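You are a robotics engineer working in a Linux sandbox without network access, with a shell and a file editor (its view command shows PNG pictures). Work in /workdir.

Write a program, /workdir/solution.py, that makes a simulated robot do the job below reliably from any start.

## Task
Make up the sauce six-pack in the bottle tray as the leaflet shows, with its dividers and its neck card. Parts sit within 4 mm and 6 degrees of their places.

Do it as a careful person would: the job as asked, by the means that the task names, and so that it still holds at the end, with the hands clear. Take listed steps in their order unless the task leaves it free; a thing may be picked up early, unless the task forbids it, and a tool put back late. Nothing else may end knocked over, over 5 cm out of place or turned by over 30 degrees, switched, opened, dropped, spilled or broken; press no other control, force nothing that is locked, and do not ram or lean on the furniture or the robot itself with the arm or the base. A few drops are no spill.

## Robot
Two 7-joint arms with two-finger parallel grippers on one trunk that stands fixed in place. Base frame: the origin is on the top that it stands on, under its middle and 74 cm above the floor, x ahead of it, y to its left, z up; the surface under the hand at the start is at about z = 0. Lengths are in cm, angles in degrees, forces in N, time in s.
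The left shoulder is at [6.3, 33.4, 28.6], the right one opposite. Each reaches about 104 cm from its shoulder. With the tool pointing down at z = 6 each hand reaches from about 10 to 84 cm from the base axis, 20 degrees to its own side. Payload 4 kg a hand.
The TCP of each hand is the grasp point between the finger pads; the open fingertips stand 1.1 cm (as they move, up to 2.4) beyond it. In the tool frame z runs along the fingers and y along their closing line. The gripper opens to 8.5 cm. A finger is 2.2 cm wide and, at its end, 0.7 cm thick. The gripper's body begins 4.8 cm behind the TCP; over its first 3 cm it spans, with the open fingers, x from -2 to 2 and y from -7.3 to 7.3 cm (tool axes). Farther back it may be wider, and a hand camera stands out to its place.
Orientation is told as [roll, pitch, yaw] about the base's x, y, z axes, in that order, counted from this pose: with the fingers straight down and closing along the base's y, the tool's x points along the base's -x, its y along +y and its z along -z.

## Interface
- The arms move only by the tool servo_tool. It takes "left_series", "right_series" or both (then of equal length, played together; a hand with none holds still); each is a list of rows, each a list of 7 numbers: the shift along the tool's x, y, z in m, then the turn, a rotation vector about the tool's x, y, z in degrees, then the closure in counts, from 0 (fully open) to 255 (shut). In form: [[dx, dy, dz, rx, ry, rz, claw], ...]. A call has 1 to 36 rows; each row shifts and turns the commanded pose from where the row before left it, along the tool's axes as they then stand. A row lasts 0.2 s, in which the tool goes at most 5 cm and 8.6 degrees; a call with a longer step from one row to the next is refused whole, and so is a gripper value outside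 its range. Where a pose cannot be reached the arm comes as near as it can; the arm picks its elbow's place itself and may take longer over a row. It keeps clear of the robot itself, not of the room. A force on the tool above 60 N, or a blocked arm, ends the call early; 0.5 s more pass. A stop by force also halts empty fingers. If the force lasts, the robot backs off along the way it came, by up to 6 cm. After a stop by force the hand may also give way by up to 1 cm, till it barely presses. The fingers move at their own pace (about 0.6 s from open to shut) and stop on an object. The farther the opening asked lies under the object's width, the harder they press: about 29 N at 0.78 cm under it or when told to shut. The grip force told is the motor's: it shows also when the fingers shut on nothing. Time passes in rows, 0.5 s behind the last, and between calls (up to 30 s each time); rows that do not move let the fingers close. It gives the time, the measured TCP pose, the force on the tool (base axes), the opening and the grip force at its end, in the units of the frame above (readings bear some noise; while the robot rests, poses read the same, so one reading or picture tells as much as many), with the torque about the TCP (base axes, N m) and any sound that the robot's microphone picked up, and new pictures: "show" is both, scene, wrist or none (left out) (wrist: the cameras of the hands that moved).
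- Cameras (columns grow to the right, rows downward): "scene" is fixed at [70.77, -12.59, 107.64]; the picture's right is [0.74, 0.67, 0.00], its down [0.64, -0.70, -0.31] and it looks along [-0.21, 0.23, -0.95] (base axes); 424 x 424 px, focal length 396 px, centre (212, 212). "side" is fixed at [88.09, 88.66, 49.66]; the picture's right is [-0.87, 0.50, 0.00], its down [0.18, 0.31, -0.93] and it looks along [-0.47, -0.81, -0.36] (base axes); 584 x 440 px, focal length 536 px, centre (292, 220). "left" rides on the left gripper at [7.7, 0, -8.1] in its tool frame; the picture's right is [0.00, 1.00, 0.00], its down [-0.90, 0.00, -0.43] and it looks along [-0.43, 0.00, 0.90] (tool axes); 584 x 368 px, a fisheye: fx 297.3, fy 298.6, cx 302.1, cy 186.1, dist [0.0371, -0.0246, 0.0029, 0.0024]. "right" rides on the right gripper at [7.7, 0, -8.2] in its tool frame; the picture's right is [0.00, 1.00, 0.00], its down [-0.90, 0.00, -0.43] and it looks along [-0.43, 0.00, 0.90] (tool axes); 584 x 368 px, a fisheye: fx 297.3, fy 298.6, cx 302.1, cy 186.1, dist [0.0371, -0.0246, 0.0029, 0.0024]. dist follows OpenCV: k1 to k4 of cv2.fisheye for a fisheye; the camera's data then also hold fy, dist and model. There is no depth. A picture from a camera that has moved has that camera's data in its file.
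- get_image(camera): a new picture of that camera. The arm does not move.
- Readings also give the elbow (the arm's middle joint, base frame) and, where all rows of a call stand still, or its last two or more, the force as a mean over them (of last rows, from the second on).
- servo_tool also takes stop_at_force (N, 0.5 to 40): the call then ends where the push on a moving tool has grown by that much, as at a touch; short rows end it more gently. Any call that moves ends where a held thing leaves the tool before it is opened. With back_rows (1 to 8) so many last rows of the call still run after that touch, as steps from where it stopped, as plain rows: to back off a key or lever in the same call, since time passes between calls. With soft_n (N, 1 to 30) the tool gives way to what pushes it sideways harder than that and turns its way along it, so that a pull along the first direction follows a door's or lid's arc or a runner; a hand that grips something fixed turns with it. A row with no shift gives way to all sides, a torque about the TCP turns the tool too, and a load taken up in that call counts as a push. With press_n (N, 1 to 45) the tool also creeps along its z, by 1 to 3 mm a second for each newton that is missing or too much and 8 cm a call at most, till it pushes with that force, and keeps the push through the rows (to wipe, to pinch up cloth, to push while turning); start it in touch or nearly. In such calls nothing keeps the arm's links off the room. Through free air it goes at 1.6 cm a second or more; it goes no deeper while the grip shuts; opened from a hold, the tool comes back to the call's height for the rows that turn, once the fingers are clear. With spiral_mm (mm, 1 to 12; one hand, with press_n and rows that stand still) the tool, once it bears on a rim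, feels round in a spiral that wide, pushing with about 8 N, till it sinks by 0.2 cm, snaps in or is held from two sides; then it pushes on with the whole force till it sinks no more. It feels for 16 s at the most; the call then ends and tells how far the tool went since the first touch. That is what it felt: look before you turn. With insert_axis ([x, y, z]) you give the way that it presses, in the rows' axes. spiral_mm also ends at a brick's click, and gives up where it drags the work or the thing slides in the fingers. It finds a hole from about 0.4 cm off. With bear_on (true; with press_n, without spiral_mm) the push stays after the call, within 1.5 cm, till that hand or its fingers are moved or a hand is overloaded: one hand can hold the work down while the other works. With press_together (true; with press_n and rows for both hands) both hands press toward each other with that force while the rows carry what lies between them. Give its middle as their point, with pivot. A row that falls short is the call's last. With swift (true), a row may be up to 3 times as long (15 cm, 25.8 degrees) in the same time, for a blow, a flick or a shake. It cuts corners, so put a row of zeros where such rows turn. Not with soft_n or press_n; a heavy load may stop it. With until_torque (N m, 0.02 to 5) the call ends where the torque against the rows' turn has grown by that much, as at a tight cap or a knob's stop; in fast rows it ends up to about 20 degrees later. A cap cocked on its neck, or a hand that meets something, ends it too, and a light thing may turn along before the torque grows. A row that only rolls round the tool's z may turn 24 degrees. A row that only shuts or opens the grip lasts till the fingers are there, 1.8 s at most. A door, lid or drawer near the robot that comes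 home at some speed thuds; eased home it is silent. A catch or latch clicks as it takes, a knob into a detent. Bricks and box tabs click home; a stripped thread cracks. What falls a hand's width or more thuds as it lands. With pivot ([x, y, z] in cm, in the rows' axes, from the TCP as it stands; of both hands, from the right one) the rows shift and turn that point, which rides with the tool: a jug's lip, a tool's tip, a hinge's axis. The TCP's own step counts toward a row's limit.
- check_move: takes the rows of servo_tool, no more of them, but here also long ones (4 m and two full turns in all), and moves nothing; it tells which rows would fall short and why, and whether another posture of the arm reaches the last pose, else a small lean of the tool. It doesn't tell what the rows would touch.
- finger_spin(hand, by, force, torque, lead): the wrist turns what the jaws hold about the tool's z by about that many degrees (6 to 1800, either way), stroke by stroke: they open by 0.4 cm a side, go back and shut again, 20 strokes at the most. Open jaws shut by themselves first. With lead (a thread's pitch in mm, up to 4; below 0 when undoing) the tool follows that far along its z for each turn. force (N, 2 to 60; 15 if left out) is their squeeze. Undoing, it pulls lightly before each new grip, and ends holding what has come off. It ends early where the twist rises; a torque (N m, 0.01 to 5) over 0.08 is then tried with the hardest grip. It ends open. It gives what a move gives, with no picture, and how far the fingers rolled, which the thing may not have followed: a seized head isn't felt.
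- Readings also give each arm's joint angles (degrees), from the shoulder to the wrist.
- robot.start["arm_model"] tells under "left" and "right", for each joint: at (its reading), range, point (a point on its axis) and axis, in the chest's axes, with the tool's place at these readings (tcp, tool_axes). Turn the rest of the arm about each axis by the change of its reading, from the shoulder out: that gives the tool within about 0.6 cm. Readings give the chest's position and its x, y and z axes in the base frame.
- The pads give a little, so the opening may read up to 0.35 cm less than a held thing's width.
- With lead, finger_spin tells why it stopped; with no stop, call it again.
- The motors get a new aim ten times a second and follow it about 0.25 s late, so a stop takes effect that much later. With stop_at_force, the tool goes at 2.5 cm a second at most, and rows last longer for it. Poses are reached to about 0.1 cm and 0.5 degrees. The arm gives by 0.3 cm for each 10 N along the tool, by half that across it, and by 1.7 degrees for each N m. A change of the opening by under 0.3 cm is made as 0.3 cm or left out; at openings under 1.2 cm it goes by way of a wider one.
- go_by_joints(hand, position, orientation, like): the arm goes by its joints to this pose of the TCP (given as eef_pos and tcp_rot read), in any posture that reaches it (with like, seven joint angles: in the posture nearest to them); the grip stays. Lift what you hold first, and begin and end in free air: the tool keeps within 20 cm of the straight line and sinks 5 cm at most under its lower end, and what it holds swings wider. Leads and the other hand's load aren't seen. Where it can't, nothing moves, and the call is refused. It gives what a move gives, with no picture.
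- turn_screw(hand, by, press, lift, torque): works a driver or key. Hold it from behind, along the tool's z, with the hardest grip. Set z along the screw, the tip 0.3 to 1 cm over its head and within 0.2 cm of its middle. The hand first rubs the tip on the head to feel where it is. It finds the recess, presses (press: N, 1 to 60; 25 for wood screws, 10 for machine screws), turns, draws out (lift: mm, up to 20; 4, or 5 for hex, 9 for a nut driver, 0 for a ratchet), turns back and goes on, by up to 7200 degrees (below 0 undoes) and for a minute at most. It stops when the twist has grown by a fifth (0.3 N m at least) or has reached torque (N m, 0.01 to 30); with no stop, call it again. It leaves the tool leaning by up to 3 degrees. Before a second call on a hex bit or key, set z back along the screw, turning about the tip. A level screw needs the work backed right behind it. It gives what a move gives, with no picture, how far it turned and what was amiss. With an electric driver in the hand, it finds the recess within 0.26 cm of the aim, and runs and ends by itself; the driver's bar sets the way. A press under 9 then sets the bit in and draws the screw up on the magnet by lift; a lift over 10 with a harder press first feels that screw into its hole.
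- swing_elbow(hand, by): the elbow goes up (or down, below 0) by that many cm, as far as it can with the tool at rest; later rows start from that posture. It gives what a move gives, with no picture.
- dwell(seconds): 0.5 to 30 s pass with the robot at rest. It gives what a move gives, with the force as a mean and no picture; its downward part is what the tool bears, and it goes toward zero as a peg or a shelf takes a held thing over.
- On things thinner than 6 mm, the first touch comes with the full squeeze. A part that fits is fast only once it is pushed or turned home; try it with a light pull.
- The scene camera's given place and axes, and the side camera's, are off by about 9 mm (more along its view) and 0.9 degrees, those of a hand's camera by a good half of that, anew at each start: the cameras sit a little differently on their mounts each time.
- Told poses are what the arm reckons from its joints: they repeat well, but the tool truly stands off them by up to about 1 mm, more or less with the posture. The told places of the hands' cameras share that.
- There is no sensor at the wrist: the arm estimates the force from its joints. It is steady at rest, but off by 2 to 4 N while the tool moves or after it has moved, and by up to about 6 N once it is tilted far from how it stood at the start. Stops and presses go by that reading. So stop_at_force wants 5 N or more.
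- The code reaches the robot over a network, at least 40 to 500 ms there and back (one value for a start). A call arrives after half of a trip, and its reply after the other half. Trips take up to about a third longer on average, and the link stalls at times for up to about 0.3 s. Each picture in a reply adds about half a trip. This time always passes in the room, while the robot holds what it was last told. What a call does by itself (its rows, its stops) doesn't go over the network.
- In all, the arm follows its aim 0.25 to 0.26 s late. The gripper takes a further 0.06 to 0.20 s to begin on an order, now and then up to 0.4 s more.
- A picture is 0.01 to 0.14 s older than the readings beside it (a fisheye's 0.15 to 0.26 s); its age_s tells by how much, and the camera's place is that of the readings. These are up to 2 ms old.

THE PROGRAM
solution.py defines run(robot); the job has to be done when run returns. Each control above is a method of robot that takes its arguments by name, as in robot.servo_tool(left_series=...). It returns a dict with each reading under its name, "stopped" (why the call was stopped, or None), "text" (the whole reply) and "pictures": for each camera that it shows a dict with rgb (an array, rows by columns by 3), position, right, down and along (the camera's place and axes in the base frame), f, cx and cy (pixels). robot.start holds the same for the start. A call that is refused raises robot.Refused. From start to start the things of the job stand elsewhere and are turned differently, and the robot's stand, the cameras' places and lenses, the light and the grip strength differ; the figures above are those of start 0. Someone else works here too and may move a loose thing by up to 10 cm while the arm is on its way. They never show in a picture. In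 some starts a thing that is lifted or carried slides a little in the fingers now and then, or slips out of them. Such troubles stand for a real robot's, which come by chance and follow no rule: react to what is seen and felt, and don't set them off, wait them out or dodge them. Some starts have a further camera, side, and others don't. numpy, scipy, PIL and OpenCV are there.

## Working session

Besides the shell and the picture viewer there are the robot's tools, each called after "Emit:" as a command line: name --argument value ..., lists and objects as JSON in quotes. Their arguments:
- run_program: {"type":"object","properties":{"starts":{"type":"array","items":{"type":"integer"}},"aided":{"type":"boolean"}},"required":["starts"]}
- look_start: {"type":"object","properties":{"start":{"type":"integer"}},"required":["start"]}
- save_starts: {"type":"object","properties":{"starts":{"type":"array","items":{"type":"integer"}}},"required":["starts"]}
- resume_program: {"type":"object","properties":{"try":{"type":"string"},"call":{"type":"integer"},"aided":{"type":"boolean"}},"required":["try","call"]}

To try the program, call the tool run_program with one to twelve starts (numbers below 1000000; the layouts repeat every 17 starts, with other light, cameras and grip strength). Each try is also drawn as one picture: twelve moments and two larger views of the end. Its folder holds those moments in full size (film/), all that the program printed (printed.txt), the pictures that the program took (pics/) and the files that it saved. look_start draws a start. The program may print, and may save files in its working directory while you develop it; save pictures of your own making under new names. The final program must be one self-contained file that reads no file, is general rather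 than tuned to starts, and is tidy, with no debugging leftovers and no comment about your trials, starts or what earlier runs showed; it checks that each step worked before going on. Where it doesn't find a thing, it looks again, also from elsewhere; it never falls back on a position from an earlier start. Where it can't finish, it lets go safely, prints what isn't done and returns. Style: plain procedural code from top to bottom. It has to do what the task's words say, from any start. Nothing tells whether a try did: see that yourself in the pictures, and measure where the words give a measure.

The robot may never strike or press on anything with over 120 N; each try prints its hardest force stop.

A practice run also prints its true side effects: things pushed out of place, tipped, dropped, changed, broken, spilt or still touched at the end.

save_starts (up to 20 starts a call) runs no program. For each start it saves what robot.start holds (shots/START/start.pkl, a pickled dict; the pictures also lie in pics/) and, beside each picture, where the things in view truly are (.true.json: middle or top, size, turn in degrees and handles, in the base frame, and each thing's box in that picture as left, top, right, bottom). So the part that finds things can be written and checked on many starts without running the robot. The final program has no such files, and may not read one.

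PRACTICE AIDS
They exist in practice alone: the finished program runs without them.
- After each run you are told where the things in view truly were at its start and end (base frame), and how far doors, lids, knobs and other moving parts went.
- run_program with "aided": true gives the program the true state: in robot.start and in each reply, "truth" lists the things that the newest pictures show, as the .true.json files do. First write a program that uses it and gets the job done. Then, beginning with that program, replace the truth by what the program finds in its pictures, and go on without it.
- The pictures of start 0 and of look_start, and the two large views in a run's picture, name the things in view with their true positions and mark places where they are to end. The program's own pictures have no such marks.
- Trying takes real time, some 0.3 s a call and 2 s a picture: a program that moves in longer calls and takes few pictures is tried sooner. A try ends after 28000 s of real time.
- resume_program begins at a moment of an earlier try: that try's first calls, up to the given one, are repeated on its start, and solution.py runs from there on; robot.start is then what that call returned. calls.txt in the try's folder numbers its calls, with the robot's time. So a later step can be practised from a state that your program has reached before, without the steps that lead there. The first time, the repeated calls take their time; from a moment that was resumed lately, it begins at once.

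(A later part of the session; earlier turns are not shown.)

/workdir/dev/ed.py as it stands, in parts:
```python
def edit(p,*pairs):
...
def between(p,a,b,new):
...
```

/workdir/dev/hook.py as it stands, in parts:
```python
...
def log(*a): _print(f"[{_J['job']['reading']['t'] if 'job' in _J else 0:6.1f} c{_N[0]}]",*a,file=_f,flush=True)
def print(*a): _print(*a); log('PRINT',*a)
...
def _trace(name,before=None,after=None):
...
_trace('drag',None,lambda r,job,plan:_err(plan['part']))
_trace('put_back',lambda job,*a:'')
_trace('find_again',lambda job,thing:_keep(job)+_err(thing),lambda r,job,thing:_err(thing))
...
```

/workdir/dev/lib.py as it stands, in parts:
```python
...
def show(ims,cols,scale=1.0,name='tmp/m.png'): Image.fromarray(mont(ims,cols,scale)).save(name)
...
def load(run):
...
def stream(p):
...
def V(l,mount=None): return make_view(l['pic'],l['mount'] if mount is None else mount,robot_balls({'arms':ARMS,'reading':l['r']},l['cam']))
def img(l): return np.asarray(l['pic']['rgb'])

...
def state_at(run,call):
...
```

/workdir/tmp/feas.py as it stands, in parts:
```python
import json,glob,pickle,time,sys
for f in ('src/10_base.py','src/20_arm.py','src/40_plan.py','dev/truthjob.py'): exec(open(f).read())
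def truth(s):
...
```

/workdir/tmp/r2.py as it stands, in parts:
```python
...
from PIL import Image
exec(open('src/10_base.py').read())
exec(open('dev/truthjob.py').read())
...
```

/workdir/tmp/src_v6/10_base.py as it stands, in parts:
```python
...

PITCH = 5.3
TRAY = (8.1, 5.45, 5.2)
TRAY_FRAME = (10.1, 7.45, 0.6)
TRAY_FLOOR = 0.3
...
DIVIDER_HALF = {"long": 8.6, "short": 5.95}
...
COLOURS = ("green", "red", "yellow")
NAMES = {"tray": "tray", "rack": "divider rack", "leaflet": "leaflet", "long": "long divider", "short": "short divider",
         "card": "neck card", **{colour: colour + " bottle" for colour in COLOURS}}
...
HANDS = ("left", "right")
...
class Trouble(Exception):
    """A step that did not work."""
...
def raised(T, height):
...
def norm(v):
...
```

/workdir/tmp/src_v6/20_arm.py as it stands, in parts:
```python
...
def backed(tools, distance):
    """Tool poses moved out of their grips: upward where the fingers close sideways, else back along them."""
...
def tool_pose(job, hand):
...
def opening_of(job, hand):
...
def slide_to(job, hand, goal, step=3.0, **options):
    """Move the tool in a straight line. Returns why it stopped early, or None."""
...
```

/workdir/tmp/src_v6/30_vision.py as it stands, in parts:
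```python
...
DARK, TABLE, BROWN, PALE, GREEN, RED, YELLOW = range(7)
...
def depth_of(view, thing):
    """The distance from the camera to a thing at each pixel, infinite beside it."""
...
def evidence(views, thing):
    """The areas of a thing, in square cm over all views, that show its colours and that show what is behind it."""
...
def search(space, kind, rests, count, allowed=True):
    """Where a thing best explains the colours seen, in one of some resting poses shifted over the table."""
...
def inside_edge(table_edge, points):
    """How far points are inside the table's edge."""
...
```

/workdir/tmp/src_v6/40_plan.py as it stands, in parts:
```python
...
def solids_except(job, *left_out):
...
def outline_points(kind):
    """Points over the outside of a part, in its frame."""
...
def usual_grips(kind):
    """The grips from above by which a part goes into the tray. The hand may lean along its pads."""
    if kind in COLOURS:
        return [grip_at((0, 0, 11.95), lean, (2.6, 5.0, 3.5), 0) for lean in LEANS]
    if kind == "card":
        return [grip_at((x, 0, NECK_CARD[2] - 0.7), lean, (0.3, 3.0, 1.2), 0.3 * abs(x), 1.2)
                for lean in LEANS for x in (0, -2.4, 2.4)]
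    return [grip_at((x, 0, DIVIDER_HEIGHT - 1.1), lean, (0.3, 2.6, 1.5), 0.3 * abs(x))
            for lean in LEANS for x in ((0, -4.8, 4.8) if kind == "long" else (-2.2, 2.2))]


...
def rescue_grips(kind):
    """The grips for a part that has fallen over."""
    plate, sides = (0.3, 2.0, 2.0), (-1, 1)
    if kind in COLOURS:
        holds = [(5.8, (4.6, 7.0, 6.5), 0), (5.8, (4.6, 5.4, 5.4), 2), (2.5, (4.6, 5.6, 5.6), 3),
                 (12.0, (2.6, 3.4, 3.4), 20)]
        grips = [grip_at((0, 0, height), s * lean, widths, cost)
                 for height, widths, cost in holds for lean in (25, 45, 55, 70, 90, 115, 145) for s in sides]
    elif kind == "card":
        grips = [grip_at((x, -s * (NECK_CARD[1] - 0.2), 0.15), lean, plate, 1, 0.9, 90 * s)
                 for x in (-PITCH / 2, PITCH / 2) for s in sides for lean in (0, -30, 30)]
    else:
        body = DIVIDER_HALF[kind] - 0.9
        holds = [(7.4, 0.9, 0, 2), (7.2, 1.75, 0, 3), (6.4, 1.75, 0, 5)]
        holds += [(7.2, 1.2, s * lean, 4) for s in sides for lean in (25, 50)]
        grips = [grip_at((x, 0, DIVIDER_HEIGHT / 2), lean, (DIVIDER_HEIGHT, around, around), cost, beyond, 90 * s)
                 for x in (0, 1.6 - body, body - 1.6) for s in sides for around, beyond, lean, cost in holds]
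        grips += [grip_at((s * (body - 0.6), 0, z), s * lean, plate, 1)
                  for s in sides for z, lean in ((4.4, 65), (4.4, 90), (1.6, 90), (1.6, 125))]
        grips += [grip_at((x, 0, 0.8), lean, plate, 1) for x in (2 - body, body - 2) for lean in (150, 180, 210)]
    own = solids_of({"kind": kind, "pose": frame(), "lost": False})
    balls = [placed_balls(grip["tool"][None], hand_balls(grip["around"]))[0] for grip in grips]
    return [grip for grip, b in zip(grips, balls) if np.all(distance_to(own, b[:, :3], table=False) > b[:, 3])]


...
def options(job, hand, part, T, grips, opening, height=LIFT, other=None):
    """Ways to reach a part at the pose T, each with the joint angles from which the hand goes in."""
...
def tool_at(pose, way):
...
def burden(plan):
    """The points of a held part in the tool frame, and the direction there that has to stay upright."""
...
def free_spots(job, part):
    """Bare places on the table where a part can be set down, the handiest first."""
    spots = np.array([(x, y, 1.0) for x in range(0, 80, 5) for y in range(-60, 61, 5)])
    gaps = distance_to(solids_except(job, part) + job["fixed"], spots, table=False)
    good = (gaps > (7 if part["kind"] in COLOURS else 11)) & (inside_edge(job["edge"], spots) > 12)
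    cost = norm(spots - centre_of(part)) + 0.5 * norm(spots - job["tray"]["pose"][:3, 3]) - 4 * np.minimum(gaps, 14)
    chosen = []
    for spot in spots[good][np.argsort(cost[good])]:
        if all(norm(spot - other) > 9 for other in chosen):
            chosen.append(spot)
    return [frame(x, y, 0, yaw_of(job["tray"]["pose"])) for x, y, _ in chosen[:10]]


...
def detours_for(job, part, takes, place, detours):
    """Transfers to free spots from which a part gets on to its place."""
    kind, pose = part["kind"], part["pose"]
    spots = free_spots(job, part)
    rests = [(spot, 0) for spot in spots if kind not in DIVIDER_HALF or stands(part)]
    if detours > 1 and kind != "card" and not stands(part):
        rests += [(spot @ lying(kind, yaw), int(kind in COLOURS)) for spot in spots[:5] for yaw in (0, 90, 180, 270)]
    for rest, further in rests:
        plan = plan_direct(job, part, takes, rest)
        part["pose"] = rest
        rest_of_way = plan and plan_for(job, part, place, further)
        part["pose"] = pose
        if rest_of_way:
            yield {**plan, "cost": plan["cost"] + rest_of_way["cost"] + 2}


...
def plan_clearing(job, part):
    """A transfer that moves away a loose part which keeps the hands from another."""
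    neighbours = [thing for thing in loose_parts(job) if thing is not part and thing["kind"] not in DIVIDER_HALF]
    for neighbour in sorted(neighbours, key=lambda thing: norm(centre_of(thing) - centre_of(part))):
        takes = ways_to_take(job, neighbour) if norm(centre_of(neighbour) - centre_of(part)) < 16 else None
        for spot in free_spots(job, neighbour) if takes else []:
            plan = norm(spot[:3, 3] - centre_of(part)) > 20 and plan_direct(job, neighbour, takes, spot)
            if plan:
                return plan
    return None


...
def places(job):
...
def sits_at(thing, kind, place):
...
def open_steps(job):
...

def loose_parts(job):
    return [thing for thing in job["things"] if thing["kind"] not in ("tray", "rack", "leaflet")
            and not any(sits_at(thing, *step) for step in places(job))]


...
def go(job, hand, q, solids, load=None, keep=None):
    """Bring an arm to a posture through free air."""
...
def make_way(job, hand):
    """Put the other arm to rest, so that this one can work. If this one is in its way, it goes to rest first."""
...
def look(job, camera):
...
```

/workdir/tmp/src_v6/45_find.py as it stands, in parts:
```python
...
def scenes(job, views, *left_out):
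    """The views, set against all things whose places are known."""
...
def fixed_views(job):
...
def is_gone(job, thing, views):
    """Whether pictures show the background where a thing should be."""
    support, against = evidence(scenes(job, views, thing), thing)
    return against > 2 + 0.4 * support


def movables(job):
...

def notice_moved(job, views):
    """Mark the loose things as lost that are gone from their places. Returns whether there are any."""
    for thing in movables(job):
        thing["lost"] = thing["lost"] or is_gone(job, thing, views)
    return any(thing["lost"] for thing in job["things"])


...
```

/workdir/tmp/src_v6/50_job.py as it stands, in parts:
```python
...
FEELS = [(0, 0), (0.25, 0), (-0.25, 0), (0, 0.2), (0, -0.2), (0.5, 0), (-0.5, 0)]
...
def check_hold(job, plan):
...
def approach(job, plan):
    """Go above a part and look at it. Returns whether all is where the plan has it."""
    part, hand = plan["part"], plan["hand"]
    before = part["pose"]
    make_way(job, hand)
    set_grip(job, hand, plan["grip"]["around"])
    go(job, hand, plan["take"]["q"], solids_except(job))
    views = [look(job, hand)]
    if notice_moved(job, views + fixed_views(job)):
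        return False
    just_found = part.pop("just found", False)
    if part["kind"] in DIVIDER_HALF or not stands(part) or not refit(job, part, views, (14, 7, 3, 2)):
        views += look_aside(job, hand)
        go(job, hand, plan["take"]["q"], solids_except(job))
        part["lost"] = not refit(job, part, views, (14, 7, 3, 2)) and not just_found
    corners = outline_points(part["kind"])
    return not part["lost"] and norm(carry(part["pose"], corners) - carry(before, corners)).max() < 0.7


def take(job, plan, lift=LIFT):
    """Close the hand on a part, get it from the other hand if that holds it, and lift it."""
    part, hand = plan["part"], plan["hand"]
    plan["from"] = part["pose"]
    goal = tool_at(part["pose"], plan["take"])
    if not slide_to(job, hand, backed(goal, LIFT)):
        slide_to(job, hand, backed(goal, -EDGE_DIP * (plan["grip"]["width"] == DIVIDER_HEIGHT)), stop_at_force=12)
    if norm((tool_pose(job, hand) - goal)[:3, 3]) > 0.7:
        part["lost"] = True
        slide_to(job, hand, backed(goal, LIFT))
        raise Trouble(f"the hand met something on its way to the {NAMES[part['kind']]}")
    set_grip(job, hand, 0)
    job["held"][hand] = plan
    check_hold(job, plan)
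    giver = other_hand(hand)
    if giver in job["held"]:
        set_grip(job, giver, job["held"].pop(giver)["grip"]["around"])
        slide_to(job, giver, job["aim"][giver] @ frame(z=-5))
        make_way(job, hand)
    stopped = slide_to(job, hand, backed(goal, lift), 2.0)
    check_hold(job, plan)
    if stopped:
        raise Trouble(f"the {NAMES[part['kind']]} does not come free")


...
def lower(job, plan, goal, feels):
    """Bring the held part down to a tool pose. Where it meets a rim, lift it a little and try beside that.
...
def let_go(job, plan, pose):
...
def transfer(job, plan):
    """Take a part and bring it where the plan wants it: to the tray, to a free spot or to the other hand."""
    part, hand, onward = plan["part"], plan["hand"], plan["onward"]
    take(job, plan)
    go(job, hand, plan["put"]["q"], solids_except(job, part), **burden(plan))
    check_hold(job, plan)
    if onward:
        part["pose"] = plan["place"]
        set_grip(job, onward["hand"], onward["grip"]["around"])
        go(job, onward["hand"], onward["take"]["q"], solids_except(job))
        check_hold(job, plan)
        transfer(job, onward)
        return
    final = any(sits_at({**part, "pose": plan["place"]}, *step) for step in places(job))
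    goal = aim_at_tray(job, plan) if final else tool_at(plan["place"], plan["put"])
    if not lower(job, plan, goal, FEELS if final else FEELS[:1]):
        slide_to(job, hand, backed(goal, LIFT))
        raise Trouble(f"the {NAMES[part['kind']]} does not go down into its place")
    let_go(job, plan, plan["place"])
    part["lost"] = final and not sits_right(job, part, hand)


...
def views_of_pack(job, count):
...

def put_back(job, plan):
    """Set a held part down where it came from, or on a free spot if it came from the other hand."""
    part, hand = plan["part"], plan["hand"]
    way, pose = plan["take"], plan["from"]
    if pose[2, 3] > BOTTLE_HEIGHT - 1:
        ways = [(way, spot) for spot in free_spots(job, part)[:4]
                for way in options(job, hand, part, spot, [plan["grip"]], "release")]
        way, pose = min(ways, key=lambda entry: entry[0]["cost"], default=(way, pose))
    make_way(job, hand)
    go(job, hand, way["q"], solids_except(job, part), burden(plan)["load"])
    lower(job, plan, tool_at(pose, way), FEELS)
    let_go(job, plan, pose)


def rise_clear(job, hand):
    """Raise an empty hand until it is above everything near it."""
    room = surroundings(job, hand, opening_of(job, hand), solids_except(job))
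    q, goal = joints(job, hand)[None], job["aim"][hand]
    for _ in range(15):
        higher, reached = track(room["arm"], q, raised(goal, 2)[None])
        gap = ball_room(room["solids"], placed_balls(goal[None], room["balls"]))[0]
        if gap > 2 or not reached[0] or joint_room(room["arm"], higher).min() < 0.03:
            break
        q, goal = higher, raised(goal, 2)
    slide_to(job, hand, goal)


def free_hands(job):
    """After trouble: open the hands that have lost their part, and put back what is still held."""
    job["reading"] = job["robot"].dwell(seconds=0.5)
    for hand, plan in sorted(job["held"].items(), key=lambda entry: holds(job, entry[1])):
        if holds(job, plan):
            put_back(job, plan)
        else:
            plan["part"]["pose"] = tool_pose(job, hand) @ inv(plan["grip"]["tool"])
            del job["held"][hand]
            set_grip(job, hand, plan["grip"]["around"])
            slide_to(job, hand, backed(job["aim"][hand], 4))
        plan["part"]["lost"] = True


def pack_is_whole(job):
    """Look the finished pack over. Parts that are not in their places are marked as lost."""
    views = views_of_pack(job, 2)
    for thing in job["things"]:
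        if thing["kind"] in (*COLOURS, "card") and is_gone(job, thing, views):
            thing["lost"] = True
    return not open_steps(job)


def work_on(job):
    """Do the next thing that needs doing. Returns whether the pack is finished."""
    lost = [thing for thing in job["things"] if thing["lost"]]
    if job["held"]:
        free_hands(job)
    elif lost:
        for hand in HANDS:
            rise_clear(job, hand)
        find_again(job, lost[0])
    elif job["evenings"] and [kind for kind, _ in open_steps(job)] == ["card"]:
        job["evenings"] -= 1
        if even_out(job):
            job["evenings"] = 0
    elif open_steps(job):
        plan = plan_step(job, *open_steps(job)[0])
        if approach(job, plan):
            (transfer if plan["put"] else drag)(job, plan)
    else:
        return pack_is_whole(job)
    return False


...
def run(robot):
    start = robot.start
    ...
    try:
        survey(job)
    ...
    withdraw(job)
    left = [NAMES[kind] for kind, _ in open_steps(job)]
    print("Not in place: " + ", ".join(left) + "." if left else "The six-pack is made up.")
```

View /workdir/tmp/m.png

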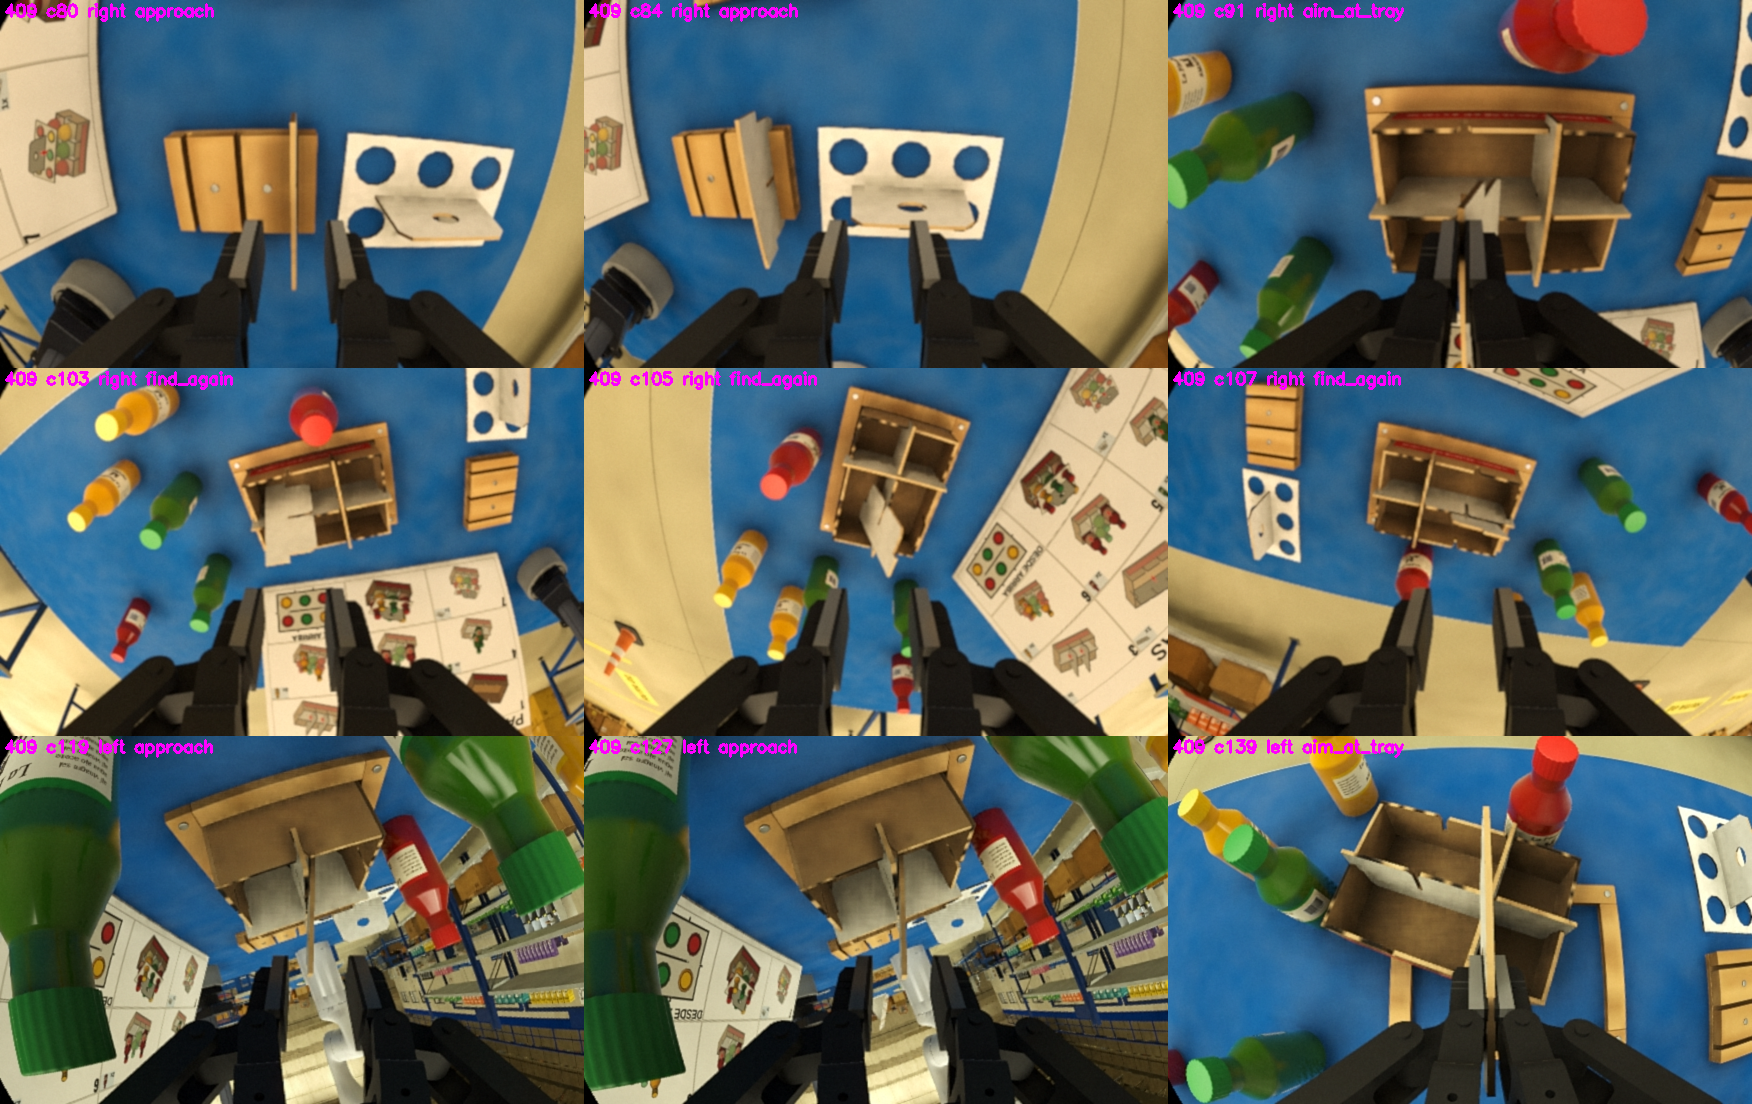

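```bash
cd /workdir
cat > tmp/n.py <<'E'
exec(open('dev/lib.py').read())
ims=[]
for run,calls in (('022_start409',(51,71,91)),('020_start304',(56,))):
  for l in load(run):
    if l['call'] in calls and l['tag'].endswith('aim_at_tray'):
        ims.append(cv2.resize(img(l)[60:368,230:380],None,fx=3,fy=3,interpolation=cv2.INTER_CUBIC));print(l['r'][l['cam']+'_opening'],l['r'][l['cam']+'_grip_force'],l['r'][l['cam']+'_torque'])
show(ims,4)
E
OMP_NUM_THREADS=1 python tmp/n.py
python - <<'E'
import glob,re,collections
C=collections.Counter()
for d in sorted(glob.glob('/workdir/runs/01[23]_*')+glob.glob('/workdir/runs/02[02]_*')):
    kind=None;n=0;on=False
    for l in open(d+'/log.txt'):
        if 'plan_step ====' in l: kind=l.split()[-1]
        if 'aim_at_tray ->' in l: n=0;on=True
        if 'force on the tool changed' in l: n+=1
        if on and re.search(r'\] lower (->|TROUBLE)',l):
            k='bottle' if kind in('red','green','yellow') else kind
            r='ok' if '(True' in l else 'no' if '(False' in l else 'lost'
            C[k,n,r]+=1;on=False
            if n and '409' not in d: print(d[-12:],kind,n,l.strip()[:110])
for k in sorted(C): print(k,C[k])
E
```

```text
0.27 18.2 [0.08, 0.02, -0.08]
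0.27 18.0 [-0.1, -0.33, -0.08]
0.37 18.5 [0.04, -0.32, 0.0]
0.32 25.6 [-0.15, 0.07, -0.14]
/012_start12 long 1 [ 143.3 c65] lower -> (True, array([-0.23,  0.02, -0.27,  0.13, -0.1 ,  0.05]), [-0.7, 0.7, -0.3]) (0.0s)
/012_start19 yellow 1 [ 551.8 c273] lower -> (True, array([ 0.05, -0.03, -0.83,  0.1 ,  0.1 ,  0.13]), [-1.6, 0.3, -1.9]) (0.0s)
s/012_start2 short 1 [ 287.0 c134] lower -> (True, array([ 0.18,  0.  , -0.5 ,  0.26, -0.1 , -0.18]), [-2.3, 2.6, 0.7]) (0.0s)
s/012_start2 green 1 [ 353.2 c173] lower -> (True, array([-0.09, -0.05, -0.41, -0.01,  0.1 ,  0.26]), [-1.1, 0.7, -2.5]) (0.0s)
013_start107 yellow 1 [ 506.5 c277] lower -> (True, array([ 0.05,  0.01, -0.52, -0.1 , -0.1 ,  0.07]), [1.5, -1.4, 2.3]) (0.0s)
013_start111 yellow 7 [ 586.0 c332] lower -> (False, array([ 0.5 , -0.04, -7.81, -0.2 ,  0.1 ,  0.08]), [1.3, 0.2, -2.0]) (0.1s)
020_start302 short 2 [ 193.5 c84] lower -> (True, array([ 0.22, -0.04,  0.02, -0.  ,  0.2 ,  0.39]), [0.4, -0.1, 1.2]) (0.0s)
020_start304 long 7 [ 148.2 c77] lower -> (False, array([ 2.56, -0.09, -3.59, -0.02,  0.  ,  0.04]), [-0.9, -2.8, -1.5]) (0.0s)
022_start400 green 1 [ 293.5 c135] lower -> (True, array([-0.21, -0.02, -0.5 ,  0.02,  0.1 ,  0.1 ]), [0.7, 0.4, -0.2]) (0.0s)
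022_start401 green 1 [ 254.2 c116] lower -> (True, array([-0.1 ,  0.03, -0.4 , -0.19, -0.2 ,  0.02]), [-0.7, 0.6, -2.5]) (0.0s)
022_start402 card 1 [ 555.1 c295] lower -> (True, array([ 0.01, -0.01, -0.47, -0.04,  0.09, -0.07]), [-0.3, -1.2, 2.3]) (0.0s)
022_start405 green 1 [ 389.3 c190] lower -> (True, array([-0.14,  0.04, -0.37, -0.2 , -0.1 ,  0.02]), [0.5, -0.9, 1.7]) (0.0s)
022_start405 card 1 [ 665.1 c334] lower -> (True, array([ 0.03,  0.03, -0.62,  0.14,  0.22, -0.04]), [-0.5, 0.8, 2.3]) (0.0s)
022_start408 long 1 [ 129.8 c53] lower -> (True, array([-0.01, -0.02, -0.93,  0.  , -0.1 ,  0.11]), [1.1, -1.1, 0.7]) (0.0s)
022_start408 green 1 [ 214.9 c111] lower -> (True, array([ 0.06,  0.1 , -0.94, -0.4 ,  0.1 , -0.26]), [-0.2, 0.1, 0.4]) (0.0s)
('bottle', 0, 'ok') 258
('bottle', 1, 'ok') 9
('bottle', 7, 'no') 9
('card', 0, 'ok') 41
('card', 1, 'ok') 2
('long', 0, 'ok') 43
('long', 1, 'ok') 2
('long', 7, 'no') 1
('short', 0, 'ok') 87
('short', 1, 'lost') 1
('short', 1, 'ok') 1
('short', 2, 'ok') 1
('short', 4, 'ok') 2
('short', 7, 'no') 3
```

View /workdir/tmp/m.png

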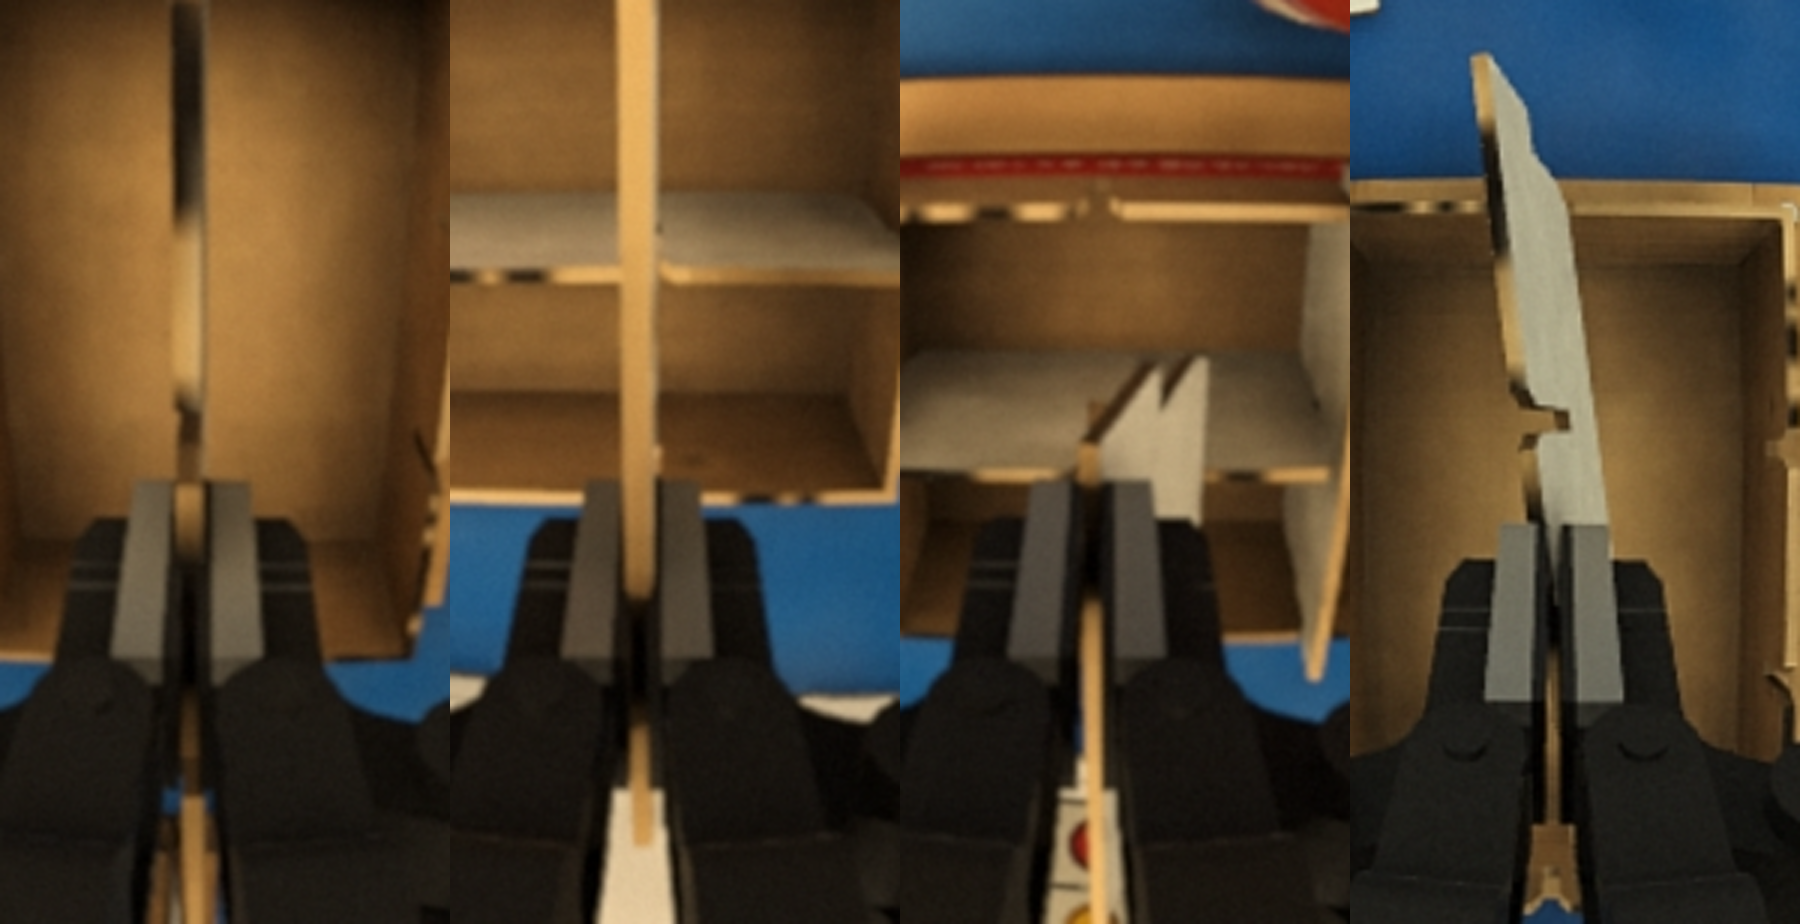

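```bash
cd /workdir; cat > tmp/o.py <<'E'
exec(open('dev/lib.py').read())
import re,collections
C=collections.Counter();D=collections.Counter();ims=[]
for d in sorted(glob.glob('runs/01[2367]_*')+glob.glob('runs/02[02]_*')):
    run=d.split('/')[1]
    try: L=load(run)
    except Exception as e: continue
    log=open(d+'/log.txt').read().split('\n')
    def last(key,c): return [x for x in log if key in x and int(x.split(']')[0].split('c')[1])<=c][-1]
    for n,l in enumerate(L):
        if not l['tag'].endswith('aim_at_tray'): continue
        o=l['r'][l['cam']+'_opening']
        if o>1: continue
        kind=last('plan_step ====',l['call']).split()[-1]
        t=float(last('] take ->',l['call']).split('-> ')[1].split()[0])
        C[kind=='card',o]+=1;D[round(o-t,2)]+=1
        if o>=.29 or o<.25:
            print(run,l['call'],kind,t,o);im=cv2.resize(img(l)[:,150:450],None,fx=1,fy=1).copy();cv2.putText(im,f'{run[-3:]} {kind} {o}',(4,16),0,.55,(255,0,255),2);ims.append(im)
    del L
print(sorted(C.items()),sorted(D.items()));show(ims[:18],6)
job,L=state_at('022_start409',234)
plan=job['held']['right'];part=plan['part'];print(plan['from'][:3,3]);S=free_spots(job,part);print([s[:2,3] for s in S],[len(options(job,'right',part,s,[plan['grip']],'release')) for s in S])
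E
OMP_NUM_THREADS=1 python tmp/o.py
```

```text
012_start16 54 long 0.29 0.29
012_start16 74 short 0.29 0.29
012_start16 94 short 0.29 0.29
012_start16 220 card 0.29 0.29
012_start19 56 long 0.29 0.29
012_start19 76 short 0.29 0.29
012_start19 96 short 0.29 0.29
012_start19 309 card 0.29 0.29
012_start20 52 long 0.29 0.29
012_start20 85 short 0.29 0.29
012_start20 105 short 0.29 0.29
012_start20 367 card 0.29 0.29
013_start102 52 long 0.29 0.29
013_start102 72 short 0.29 0.29
013_start102 92 short 0.29 0.29
013_start102 236 card 0.29 0.29
013_start108 54 long 0.29 0.29
013_start108 75 short 0.29 0.29
013_start108 95 short 0.29 0.29
013_start108 288 card 0.29 0.29
013_start111 57 long 0.29 0.29
013_start111 78 short 0.29 0.29
013_start111 100 short 0.29 0.29
013_start111 450 card 0.29 0.29
016_start204 81 long 0.29 0.29
016_start204 132 short 0.29 0.29
016_start204 235 short 0.29 0.29
020_start301 55 long 0.29 0.29
020_start301 75 short 0.29 0.29
020_start301 95 short 0.29 0.29
020_start301 339 card 0.29 0.29
020_start304 56 long 0.28 0.32
020_start307 52 long 0.29 0.29
020_start307 72 short 0.29 0.29
020_start307 92 short 0.29 0.29
020_start307 221 card 0.29 0.29
020_start311 53 long 0.29 0.29
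020_start311 73 short 0.29 0.29
020_start311 93 short 0.29 0.29
020_start311 227 card 0.29 0.29
022_start400 56 long 0.29 0.29
022_start400 77 short 0.29 0.29
022_start400 99 short 0.29 0.29
022_start400 242 card 0.29 0.29
022_start401 55 long 0.29 0.29
022_start401 76 short 0.29 0.29
022_start401 97 short 0.29 0.29
022_start401 248 card 0.29 0.29
022_start402 57 long 0.29 0.29
022_start402 77 short 0.29 0.29
022_start402 97 short 0.29 0.29
022_start402 293 card 0.29 0.29
022_start406 55 long 0.29 0.29
022_start406 75 short 0.29 0.29
022_start406 95 short 0.29 0.29
022_start406 284 card 0.29 0.29
022_start407 54 long 0.29 0.29
022_start407 74 short 0.29 0.29
022_start407 95 short 0.29 0.29
022_start407 227 card 0.29 0.29
022_start409 91 short 0.27 0.37
022_start411 52 long 0.29 0.29
022_start411 85 short 0.29 0.29
022_start411 105 short 0.29 0.29
022_start411 257 card 0.29 0.29
[((False, 0.27), 72), ((False, 0.28), 39), ((False, 0.29), 48), ((False, 0.32), 1), ((False, 0.37), 1), ((True, 0.27), 21), ((True, 0.28), 18), ((True, 0.29), 15)] [(-0.04, 1), (0.0, 212), (0.04, 1), (0.1, 1)]
[30.  0. 13.]
[array([ 10., -15.]), array([50., 45.]), array([45., 55.]), array([70., 35.]), array([55., 60.]), array([75., 60.])] [0, 0, 0, 0, 0, 0]
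```

```bash
cd /workdir
cat > tmp/o.py <<'E'
exec(open('dev/lib.py').read())
rows=[]
for d in sorted(glob.glob('runs/01[26]_*')+glob.glob('runs/02[02]_*')):
    run=d.split('/')[1]
    try: L=load(run);S={k:v for x in stream(f'{d}/states.pkl') for k,v in x.items()}
    except Exception as e: continue
    edge=list(S.values())[0][0]['edge'];groups=[]
    for n,l in enumerate(L):
        if l['tag'].endswith('aim_at_tray'): groups.append([l])
        elif l['tag']=='find_again':
            if L[n-1]['tag']=='find_again' and (L[n-1]['cam'] in HANDS or l['cam'] not in HANDS): groups[-1].append(l)
            else: groups.append([l])
    for g in groups[:14]:
        things=g[0]['things'];job={'things':things,'edge':edge,'tray':[t for t in things if t['kind']=='tray'][0]}
        vs=[V(l) for l in g];nb=10-len(open_steps(job))
        for t in things:
            if t['kind']=='tray' or (t['kind'] in DIVIDER_HALF and any(sits_at(t,*s) for s in places(job))):
                sc=scenes(job,vs,t);s,a=evidence(sc,t);blue=0
                for v in sc:
                    dep=depth_of(v,t);front=dep<np.inf;size=np.where(front,dep,0)/v['focal'][0]
                    inner=cv2.distanceTransform(front.astype(np.uint8),cv2.DIST_L2,3)*size>.35
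                    blue+=np.sum(size[inner&(v['clues'][0]==TABLE)]**2)
                rows.append((run,g[0]['call'],len(g),nb,t['kind'],round(s,1),round(a,1),round(float(blue),1)))
    del L,S
pickle.dump(rows,open('tmp/rows.pkl','wb'))
E
time OMP_NUM_THREADS=1 python tmp/o.py; python - <<'E'
import pickle
R=pickle.load(open('/workdir/tmp/rows.pkl','rb'));print(len(R))
T=[r for r in R if r[4]=='tray'];print(len(T))
for r in sorted(T,key=lambda r:-r[6]/r[2])[:34]: print(r)
D=[r for r in R if r[4]!='tray' and '409' not in r[0] and '206' not in r[0]]
for lo,hi in((0,3),(4,10)):
  print('steps',lo,hi,len([r for r in D if lo<=r[3]<=hi]))
  for r in sorted([r for r in D if lo<=r[3]<=hi],key=lambda r:-r[6]/(2+.4*r[5]))[:8]: print(r,round(r[6]/(2+.4*r[5]),2))
E
```

```text
1515
464
('022_start409', 212, 1, 2, 'tray', 107.5, 93.3, 99.8)
('022_start409', 288, 1, 2, 'tray', 77.6, 90.9, 96.5)
('022_start409', 391, 6, 2, 'tray', 386.2, 461.5, 460.0)
('022_start409', 307, 6, 2, 'tray', 474.3, 444.0, 440.8)
('022_start409', 245, 6, 2, 'tray', 442.0, 440.7, 443.0)
('022_start409', 319, 6, 2, 'tray', 428.6, 395.0, 399.8)
('022_start409', 343, 6, 2, 'tray', 386.1, 380.2, 376.3)
('022_start409', 355, 6, 2, 'tray', 353.5, 342.7, 319.5)
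('022_start409', 172, 6, 2, 'tray', 459.1, 327.5, 331.7)
('022_start409', 139, 1, 2, 'tray', 75.4, 44.9, 48.6)
('016_start206', 67, 6, 0, 'tray', 806.8, 5.8, 5.8)
('016_start206', 89, 1, 0, 'tray', 216.7, 0.9, 0.9)
('016_start207', 187, 6, 4, 'tray', 370.5, 3.5, 0.0)
('016_start204', 160, 6, 2, 'tray', 829.3, 3.4, 0.0)
('016_start206', 366, 6, 8, 'tray', 449.2, 3.4, 3.3)
('022_start409', 103, 6, 2, 'tray', 914.2, 2.7, 0.0)
('016_start204', 195, 6, 2, 'tray', 853.5, 2.5, 0.0)
('012_start20', 146, 6, 4, 'tray', 356.7, 2.3, 0.0)
('016_start209', 323, 6, 2, 'tray', 550.1, 2.3, 0.0)
('020_start304', 87, 6, 0, 'tray', 1069.6, 2.3, 0.0)
('016_start209', 298, 6, 2, 'tray', 525.6, 2.2, 0.0)
('016_start209', 371, 6, 2, 'tray', 510.9, 1.8, 0.0)
('016_start209', 347, 6, 2, 'tray', 510.2, 1.7, 0.0)
('016_start209', 273, 6, 2, 'tray', 654.3, 1.6, 0.0)
('016_start209', 180, 6, 1, 'tray', 837.5, 1.3, 0.0)
('012_start19', 76, 1, 1, 'tray', 170.8, 0.2, 0.0)
('012_start5', 73, 1, 1, 'tray', 164.0, 0.2, 0.0)
('016_start203', 236, 8, 6, 'tray', 674.6, 1.6, 0.0)
('016_start203', 269, 8, 6, 'tray', 677.0, 1.6, 0.0)
('016_start209', 204, 6, 1, 'tray', 628.3, 1.2, 0.0)
('016_start206', 207, 6, 3, 'tray', 359.1, 1.1, 0.4)
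('016_start209', 154, 6, 1, 'tray', 633.6, 1.1, 0.0)
('020_start301', 208, 6, 8, 'tray', 297.7, 1.1, 0.0)
('022_start404', 185, 6, 7, 'tray', 485.0, 1.1, 0.0)
steps 0 3 280
('012_start20', 85, 1, 1, 'long', 19.4, 6.6, 0.0) 0.68
('020_start300', 73, 6, 1, 'long', 47.5, 9.8, 0.0) 0.47
('020_start308', 95, 1, 2, 'short', 7.3, 1.6, 0.0) 0.33
('022_start400', 117, 1, 3, 'short', 2.0, 0.9, 0.0) 0.32
('012_start20', 105, 1, 2, 'long', 16.7, 2.6, 0.0) 0.3
('012_start15', 76, 1, 1, 'long', 40.1, 5.1, 0.0) 0.28
('020_start302', 147, 1, 3, 'short', 1.6, 0.7, 0.0) 0.27
('020_start305', 94, 1, 2, 'long', 37.2, 4.2, 0.0) 0.25
steps 4 10 714
('022_start411', 157, 1, 5, 'long', 0.0, 5.2, 0.0) 2.6
('012_start20', 347, 6, 9, 'long', 0.0, 2.7, 0.0) 1.35
('022_start411', 141, 1, 4, 'long', 1.5, 3.0, 0.0) 1.15
('012_start20', 181, 1, 5, 'long', 2.1, 2.9, 0.0) 1.02
('020_start301', 208, 6, 8, 'long', 0.0, 1.8, 0.0) 0.9
('012_start19', 289, 6, 9, 'long', 0.0, 1.4, 0.0) 0.7
('012_start20', 310, 1, 7, 'short', 0.4, 1.5, 0.0) 0.69
('022_start402', 273, 6, 9, 'short', 0.6, 1.5, 0.0) 0.67
real	1m39.141s
user	1m35.892s
sys	0m2.367s
```

```bash
cd /workdir; cat > tmp/p1.py <<'E'
exec(open('dev/ed.py').read())
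edit('src/10_base.py',('PITCH = 5.3\n','PITCH = 5.3\nPLY = 0.3\n'))
edit('src/40_plan.py',
('lean, (0.3, 3.0, 1.2), 0.3','lean, (PLY, 3.0, 1.2), 0.3'),
('lean, (0.3, 2.6, 1.5), 0.3','lean, (PLY, 2.6, 1.5), 0.3'),
('plate, sides = (0.3, 2.0, 2.0), (-1, 1)','plate, sides = (PLY, 2.0, 2.0), (-1, 1)'),
('''    good = (gaps > (7 if part["kind"] in COLOURS else 11)) & (inside_edge(job["edge"], spots) > 12)
''','''    reach = norm(outline_points(part["kind"])[:, :2]).max()
    good = (gaps > max(reach + 2, 7)) & (inside_edge(job["edge"], spots) > 12)
'''),
('for x, y, _ in chosen[:10]]','for x, y, _ in chosen]'),
('''    spots = free_spots(job, part)
''','''    spots = free_spots(job, part)[:10]
'''),
('for spot in free_spots(job, neighbour) if takes','for spot in free_spots(job, neighbour)[:10] if takes'),
('''def loose_parts(job):
    return [thing for thing in job["things"] if thing["kind"] not in ("tray", "rack", "leaflet")
            and not any(sits_at(thing, *step) for step in places(job))]
''','''def is_seated(job, thing):
    return any(sits_at(thing, *step) for step in places(job))


def loose_parts(job):
    return [thing for thing in job["things"]
            if thing["kind"] not in ("tray", "rack", "leaflet") and not is_seated(job, thing)]
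'''))
edit('src/45_find.py',
('''    return against > 2 + 0.4 * support
''','''    return against > 2 + (0.03 if thing["kind"] == "tray" else 0.4) * support
'''),
('''def notice_moved(job, views):
    """Mark the loose things as lost that are gone from their places. Returns whether there are any."""
    for thing in movables(job):
''','''def fittings(job):
    """The tray and, until bottles hide them, the dividers in it."""
    seated = [thing for thing in job["things"] if is_seated(job, thing)]
    return [job["tray"]] + (seated if all(thing["kind"] in DIVIDER_HALF for thing in seated) else [])


def notice_moved(job, views, things):
    """Mark those of some things as lost that are gone from their places. Returns whether anything is lost."""
    for thing in things:
'''),
('''    notice_moved(job, views)
    reach =''','''    notice_moved(job, views, movables(job) + fittings(job))
    reach ='''),
('''        notice_moved(job, views)
        if not locate''','''        notice_moved(job, views, movables(job))
        if not locate'''))
edit('src/50_job.py',
('notice_moved(job, views + fixed_views(job))','notice_moved(job, views + fixed_views(job), movables(job))'),
('''    """Close the hand on a part, get it from the other hand if that holds it, and lift it."""
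''','''    """Close the hand on a part, get it from the other hand if that holds it, and lift it straight up."""
'''),
('''    stopped = slide_to(job, hand, backed(goal, lift), 2.0)
    check_hold(job, plan)
    if stopped:
        raise''','''    stopped = slide_to(job, hand, raised(goal, lift), 2.0)
    check_hold(job, plan)
    if stopped and tool_pose(job, hand)[2, 3] < goal[2, 3] + lift / 2:
        slide_to(job, hand, goal, stop_at_force=10)
        let_go(job, plan, part["pose"])
        part["lost"] = True
        raise'''),
('''    views = [look(job, hand)]
    tray, _, share''','''    views = [look(job, hand)]
    if notice_moved(job, views, fittings(job)):
        raise Trouble("the tray is not as it was left")
    if plan["grip"]["width"] == PLY < opening_of(job, hand):
        raise Trouble(f"the {NAMES[part['kind']]} hangs askew in the fingers")
    tray, _, share'''),
('final = any(sits_at({**part, "pose": plan["place"]}, *step) for step in places(job))','final = is_seated(job, {**part, "pose": plan["place"]})'),
('''    views = views_of_pack(job, 2)
    for thing in job["things"]:
        if thing["kind"] in (*COLOURS, "card") and is_gone(job, thing, views):
            thing["lost"] = True
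    return not open_steps(job)
''','''    in_sight = [thing for thing in job["things"] if thing["kind"] in ("tray", *COLOURS, "card")]
    return not notice_moved(job, views_of_pack(job, 2), in_sight)
'''),
('''    elif lost:
''','''    elif job["tray"]["lost"]:
        raise Trouble("the tray is out of its frame")
    elif lost:
'''),
('''    left = [NAMES[kind] for kind, _ in open_steps(job)]
''','''    left = ["tray"] * bool(job["tray"]["lost"]) + [NAMES[kind] for kind, _ in open_steps(job)]
'''))
between('src/50_job.py','def put_back(','def rise_clear','''def put_aside(job, plan):
    """Set a held part down on a free spot, or else where it came from."""
    part, hand = plan["part"], plan["hand"]
    ways = ((way, spot) for spot in free_spots(job, part)
            for way in options(job, hand, part, spot, [plan["grip"]], "release"))
    way, pose = min(itertools.islice(ways, 40), key=lambda entry: entry[0]["cost"],
                    default=(plan["take"], plan["from"]))
    make_way(job, hand)
    go(job, hand, way["q"], solids_except(job, part), burden(plan)["load"])
    lower(job, plan, tool_at(pose, way), FEELS[:1])
    let_go(job, plan, pose)


''')
edit('src/50_job.py',('put_back(job, plan)\n        else','put_aside(job, plan)\n        else'),('and put back what is still held','and set down what is still held'))
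edit('dev/hook.py',("_trace('put_back'","_trace('put_aside'"))
edit('dev/sum.py',("put_back","put_aside"))
E
python tmp/p1.py; cat > tmp/n.py <<'E'
exec(open('dev/lib.py').read())
for c in (162,234):
  try: job,L=state_at('022_start409',c)
  except KeyError: job,L=state_at('022_start409',c-1)
  for hand,plan in job['held'].items():
    part=plan['part'];t=time.time();S=free_spots(job,part);print(hand,[(s[:2,3],len(o:=options(job,hand,part,s,[plan['grip']],'release')),round(min([w['cost'] for w in o],default=0),1)) for s in S],time.time()-t)
E
OMP_NUM_THREADS=1 python tmp/n.py; grep -n "def sits_at" -A5 src/40_plan.py; sed -n 1,200p dev/inject.py
```

```text
left [(array([65., 35.]), 0, 0), (array([50., 45.]), 3, np.float64(2.6)), (array([75., 35.]), 8, np.float64(2.5)), (array([45., 55.]), 3, np.float64(2.7)), (array([ 10., -15.]), 9, np.float64(2.7)), (array([55., 60.]), 0, 0), (array([ 20., -25.]), 8, np.float64(2.5)), (array([75., 45.]), 8, np.float64(2.7)), (array([75., 60.]), 9, np.float64(4.4)), (array([65., 60.]), 9, np.float64(3.9)), (array([  0., -15.]), 0, 0)] 0.1479203701019287
right [(array([ 10., -15.]), 0, 0), (array([ 20., -25.]), 0, 0), (array([50., 45.]), 0, 0), (array([  0., -15.]), 0, 0), (array([65., 35.]), 0, 0), (array([45., 55.]), 0, 0), (array([75., 35.]), 0, 0), (array([55., 60.]), 0, 0), (array([75., 60.]), 0, 0), (array([75., 45.]), 0, 0), (array([65., 60.]), 0, 0)] 0.08480548858642578
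363:def sits_at(thing, kind, place):
364-    off = inv(place) @ thing["pose"]
365-    square = lean_of(off) < 6 and (kind in COLOURS or abs(off[1, 0]) < 0.1)
366-    return thing["kind"] == kind and not thing["lost"] and norm(off[:3, 3]) < 0.55 and square
367-
368-


# ================================================================ practice only: let go on the way
_P={'long':.7,'short':.6,'card':.7,'green':.3,'red':.3,'yellow':.35}
_R={}
def _rng(job):
    if 'r' not in _R: _R['r']=np.random.default_rng(int(np.asarray(job['robot'].start['pictures']['scene']['rgb']).sum())+_N[0])
    return _R['r']
_transfer=transfer
def transfer(job,plan):
    rng=_rng(job);part,hand=plan['part'],plan['hand']
    if job['held'] or part.get('tested') or rng.random()>_P[part['kind']]:
        part['tested']=True
        return _transfer(job,plan)
    part['tested']=True
    take(job,plan)
    share=0 if rng.random()<.25 else rng.uniform(0,1.05)
    if share:
        held=burden(plan);room=surroundings(job,hand,opening_of(job,hand),solids_except(job,part),held['load'])
        way=[joints(job,hand)]+route(room,joints(job,hand),plan['put']['q'],held['keep'])
        x=min(share,.999)*(len(way)-1);i=int(x)
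        follow(job,hand,way[1:i+1]+[way[i]+(x-i)*(way[i+1]-way[i])])
    log('INJECT',part['kind'],round(share,2),tool_pose(job,hand)[:3,3])
    set_grip(job,hand,plan['grip']['width']+.8);slide_to(job,hand,raised(job['aim'][hand],4));set_grip(job,hand,0)
    raise Trouble(f'INJECT {_N[0]}')
_plan_step=plan_step
def plan_step(job,kind,place):
    for part in loose_parts(job):
        if part['kind']==kind and not stands(part) and not part.get('dragged'):
            part['dragged']=True
            p=plan_drag(job,part) if _rng(job).random()<.5 else None
            if p:
                job['drags']+=1;log('TEST',_plan(p));return p
    return _plan_step(job,kind,place)
```

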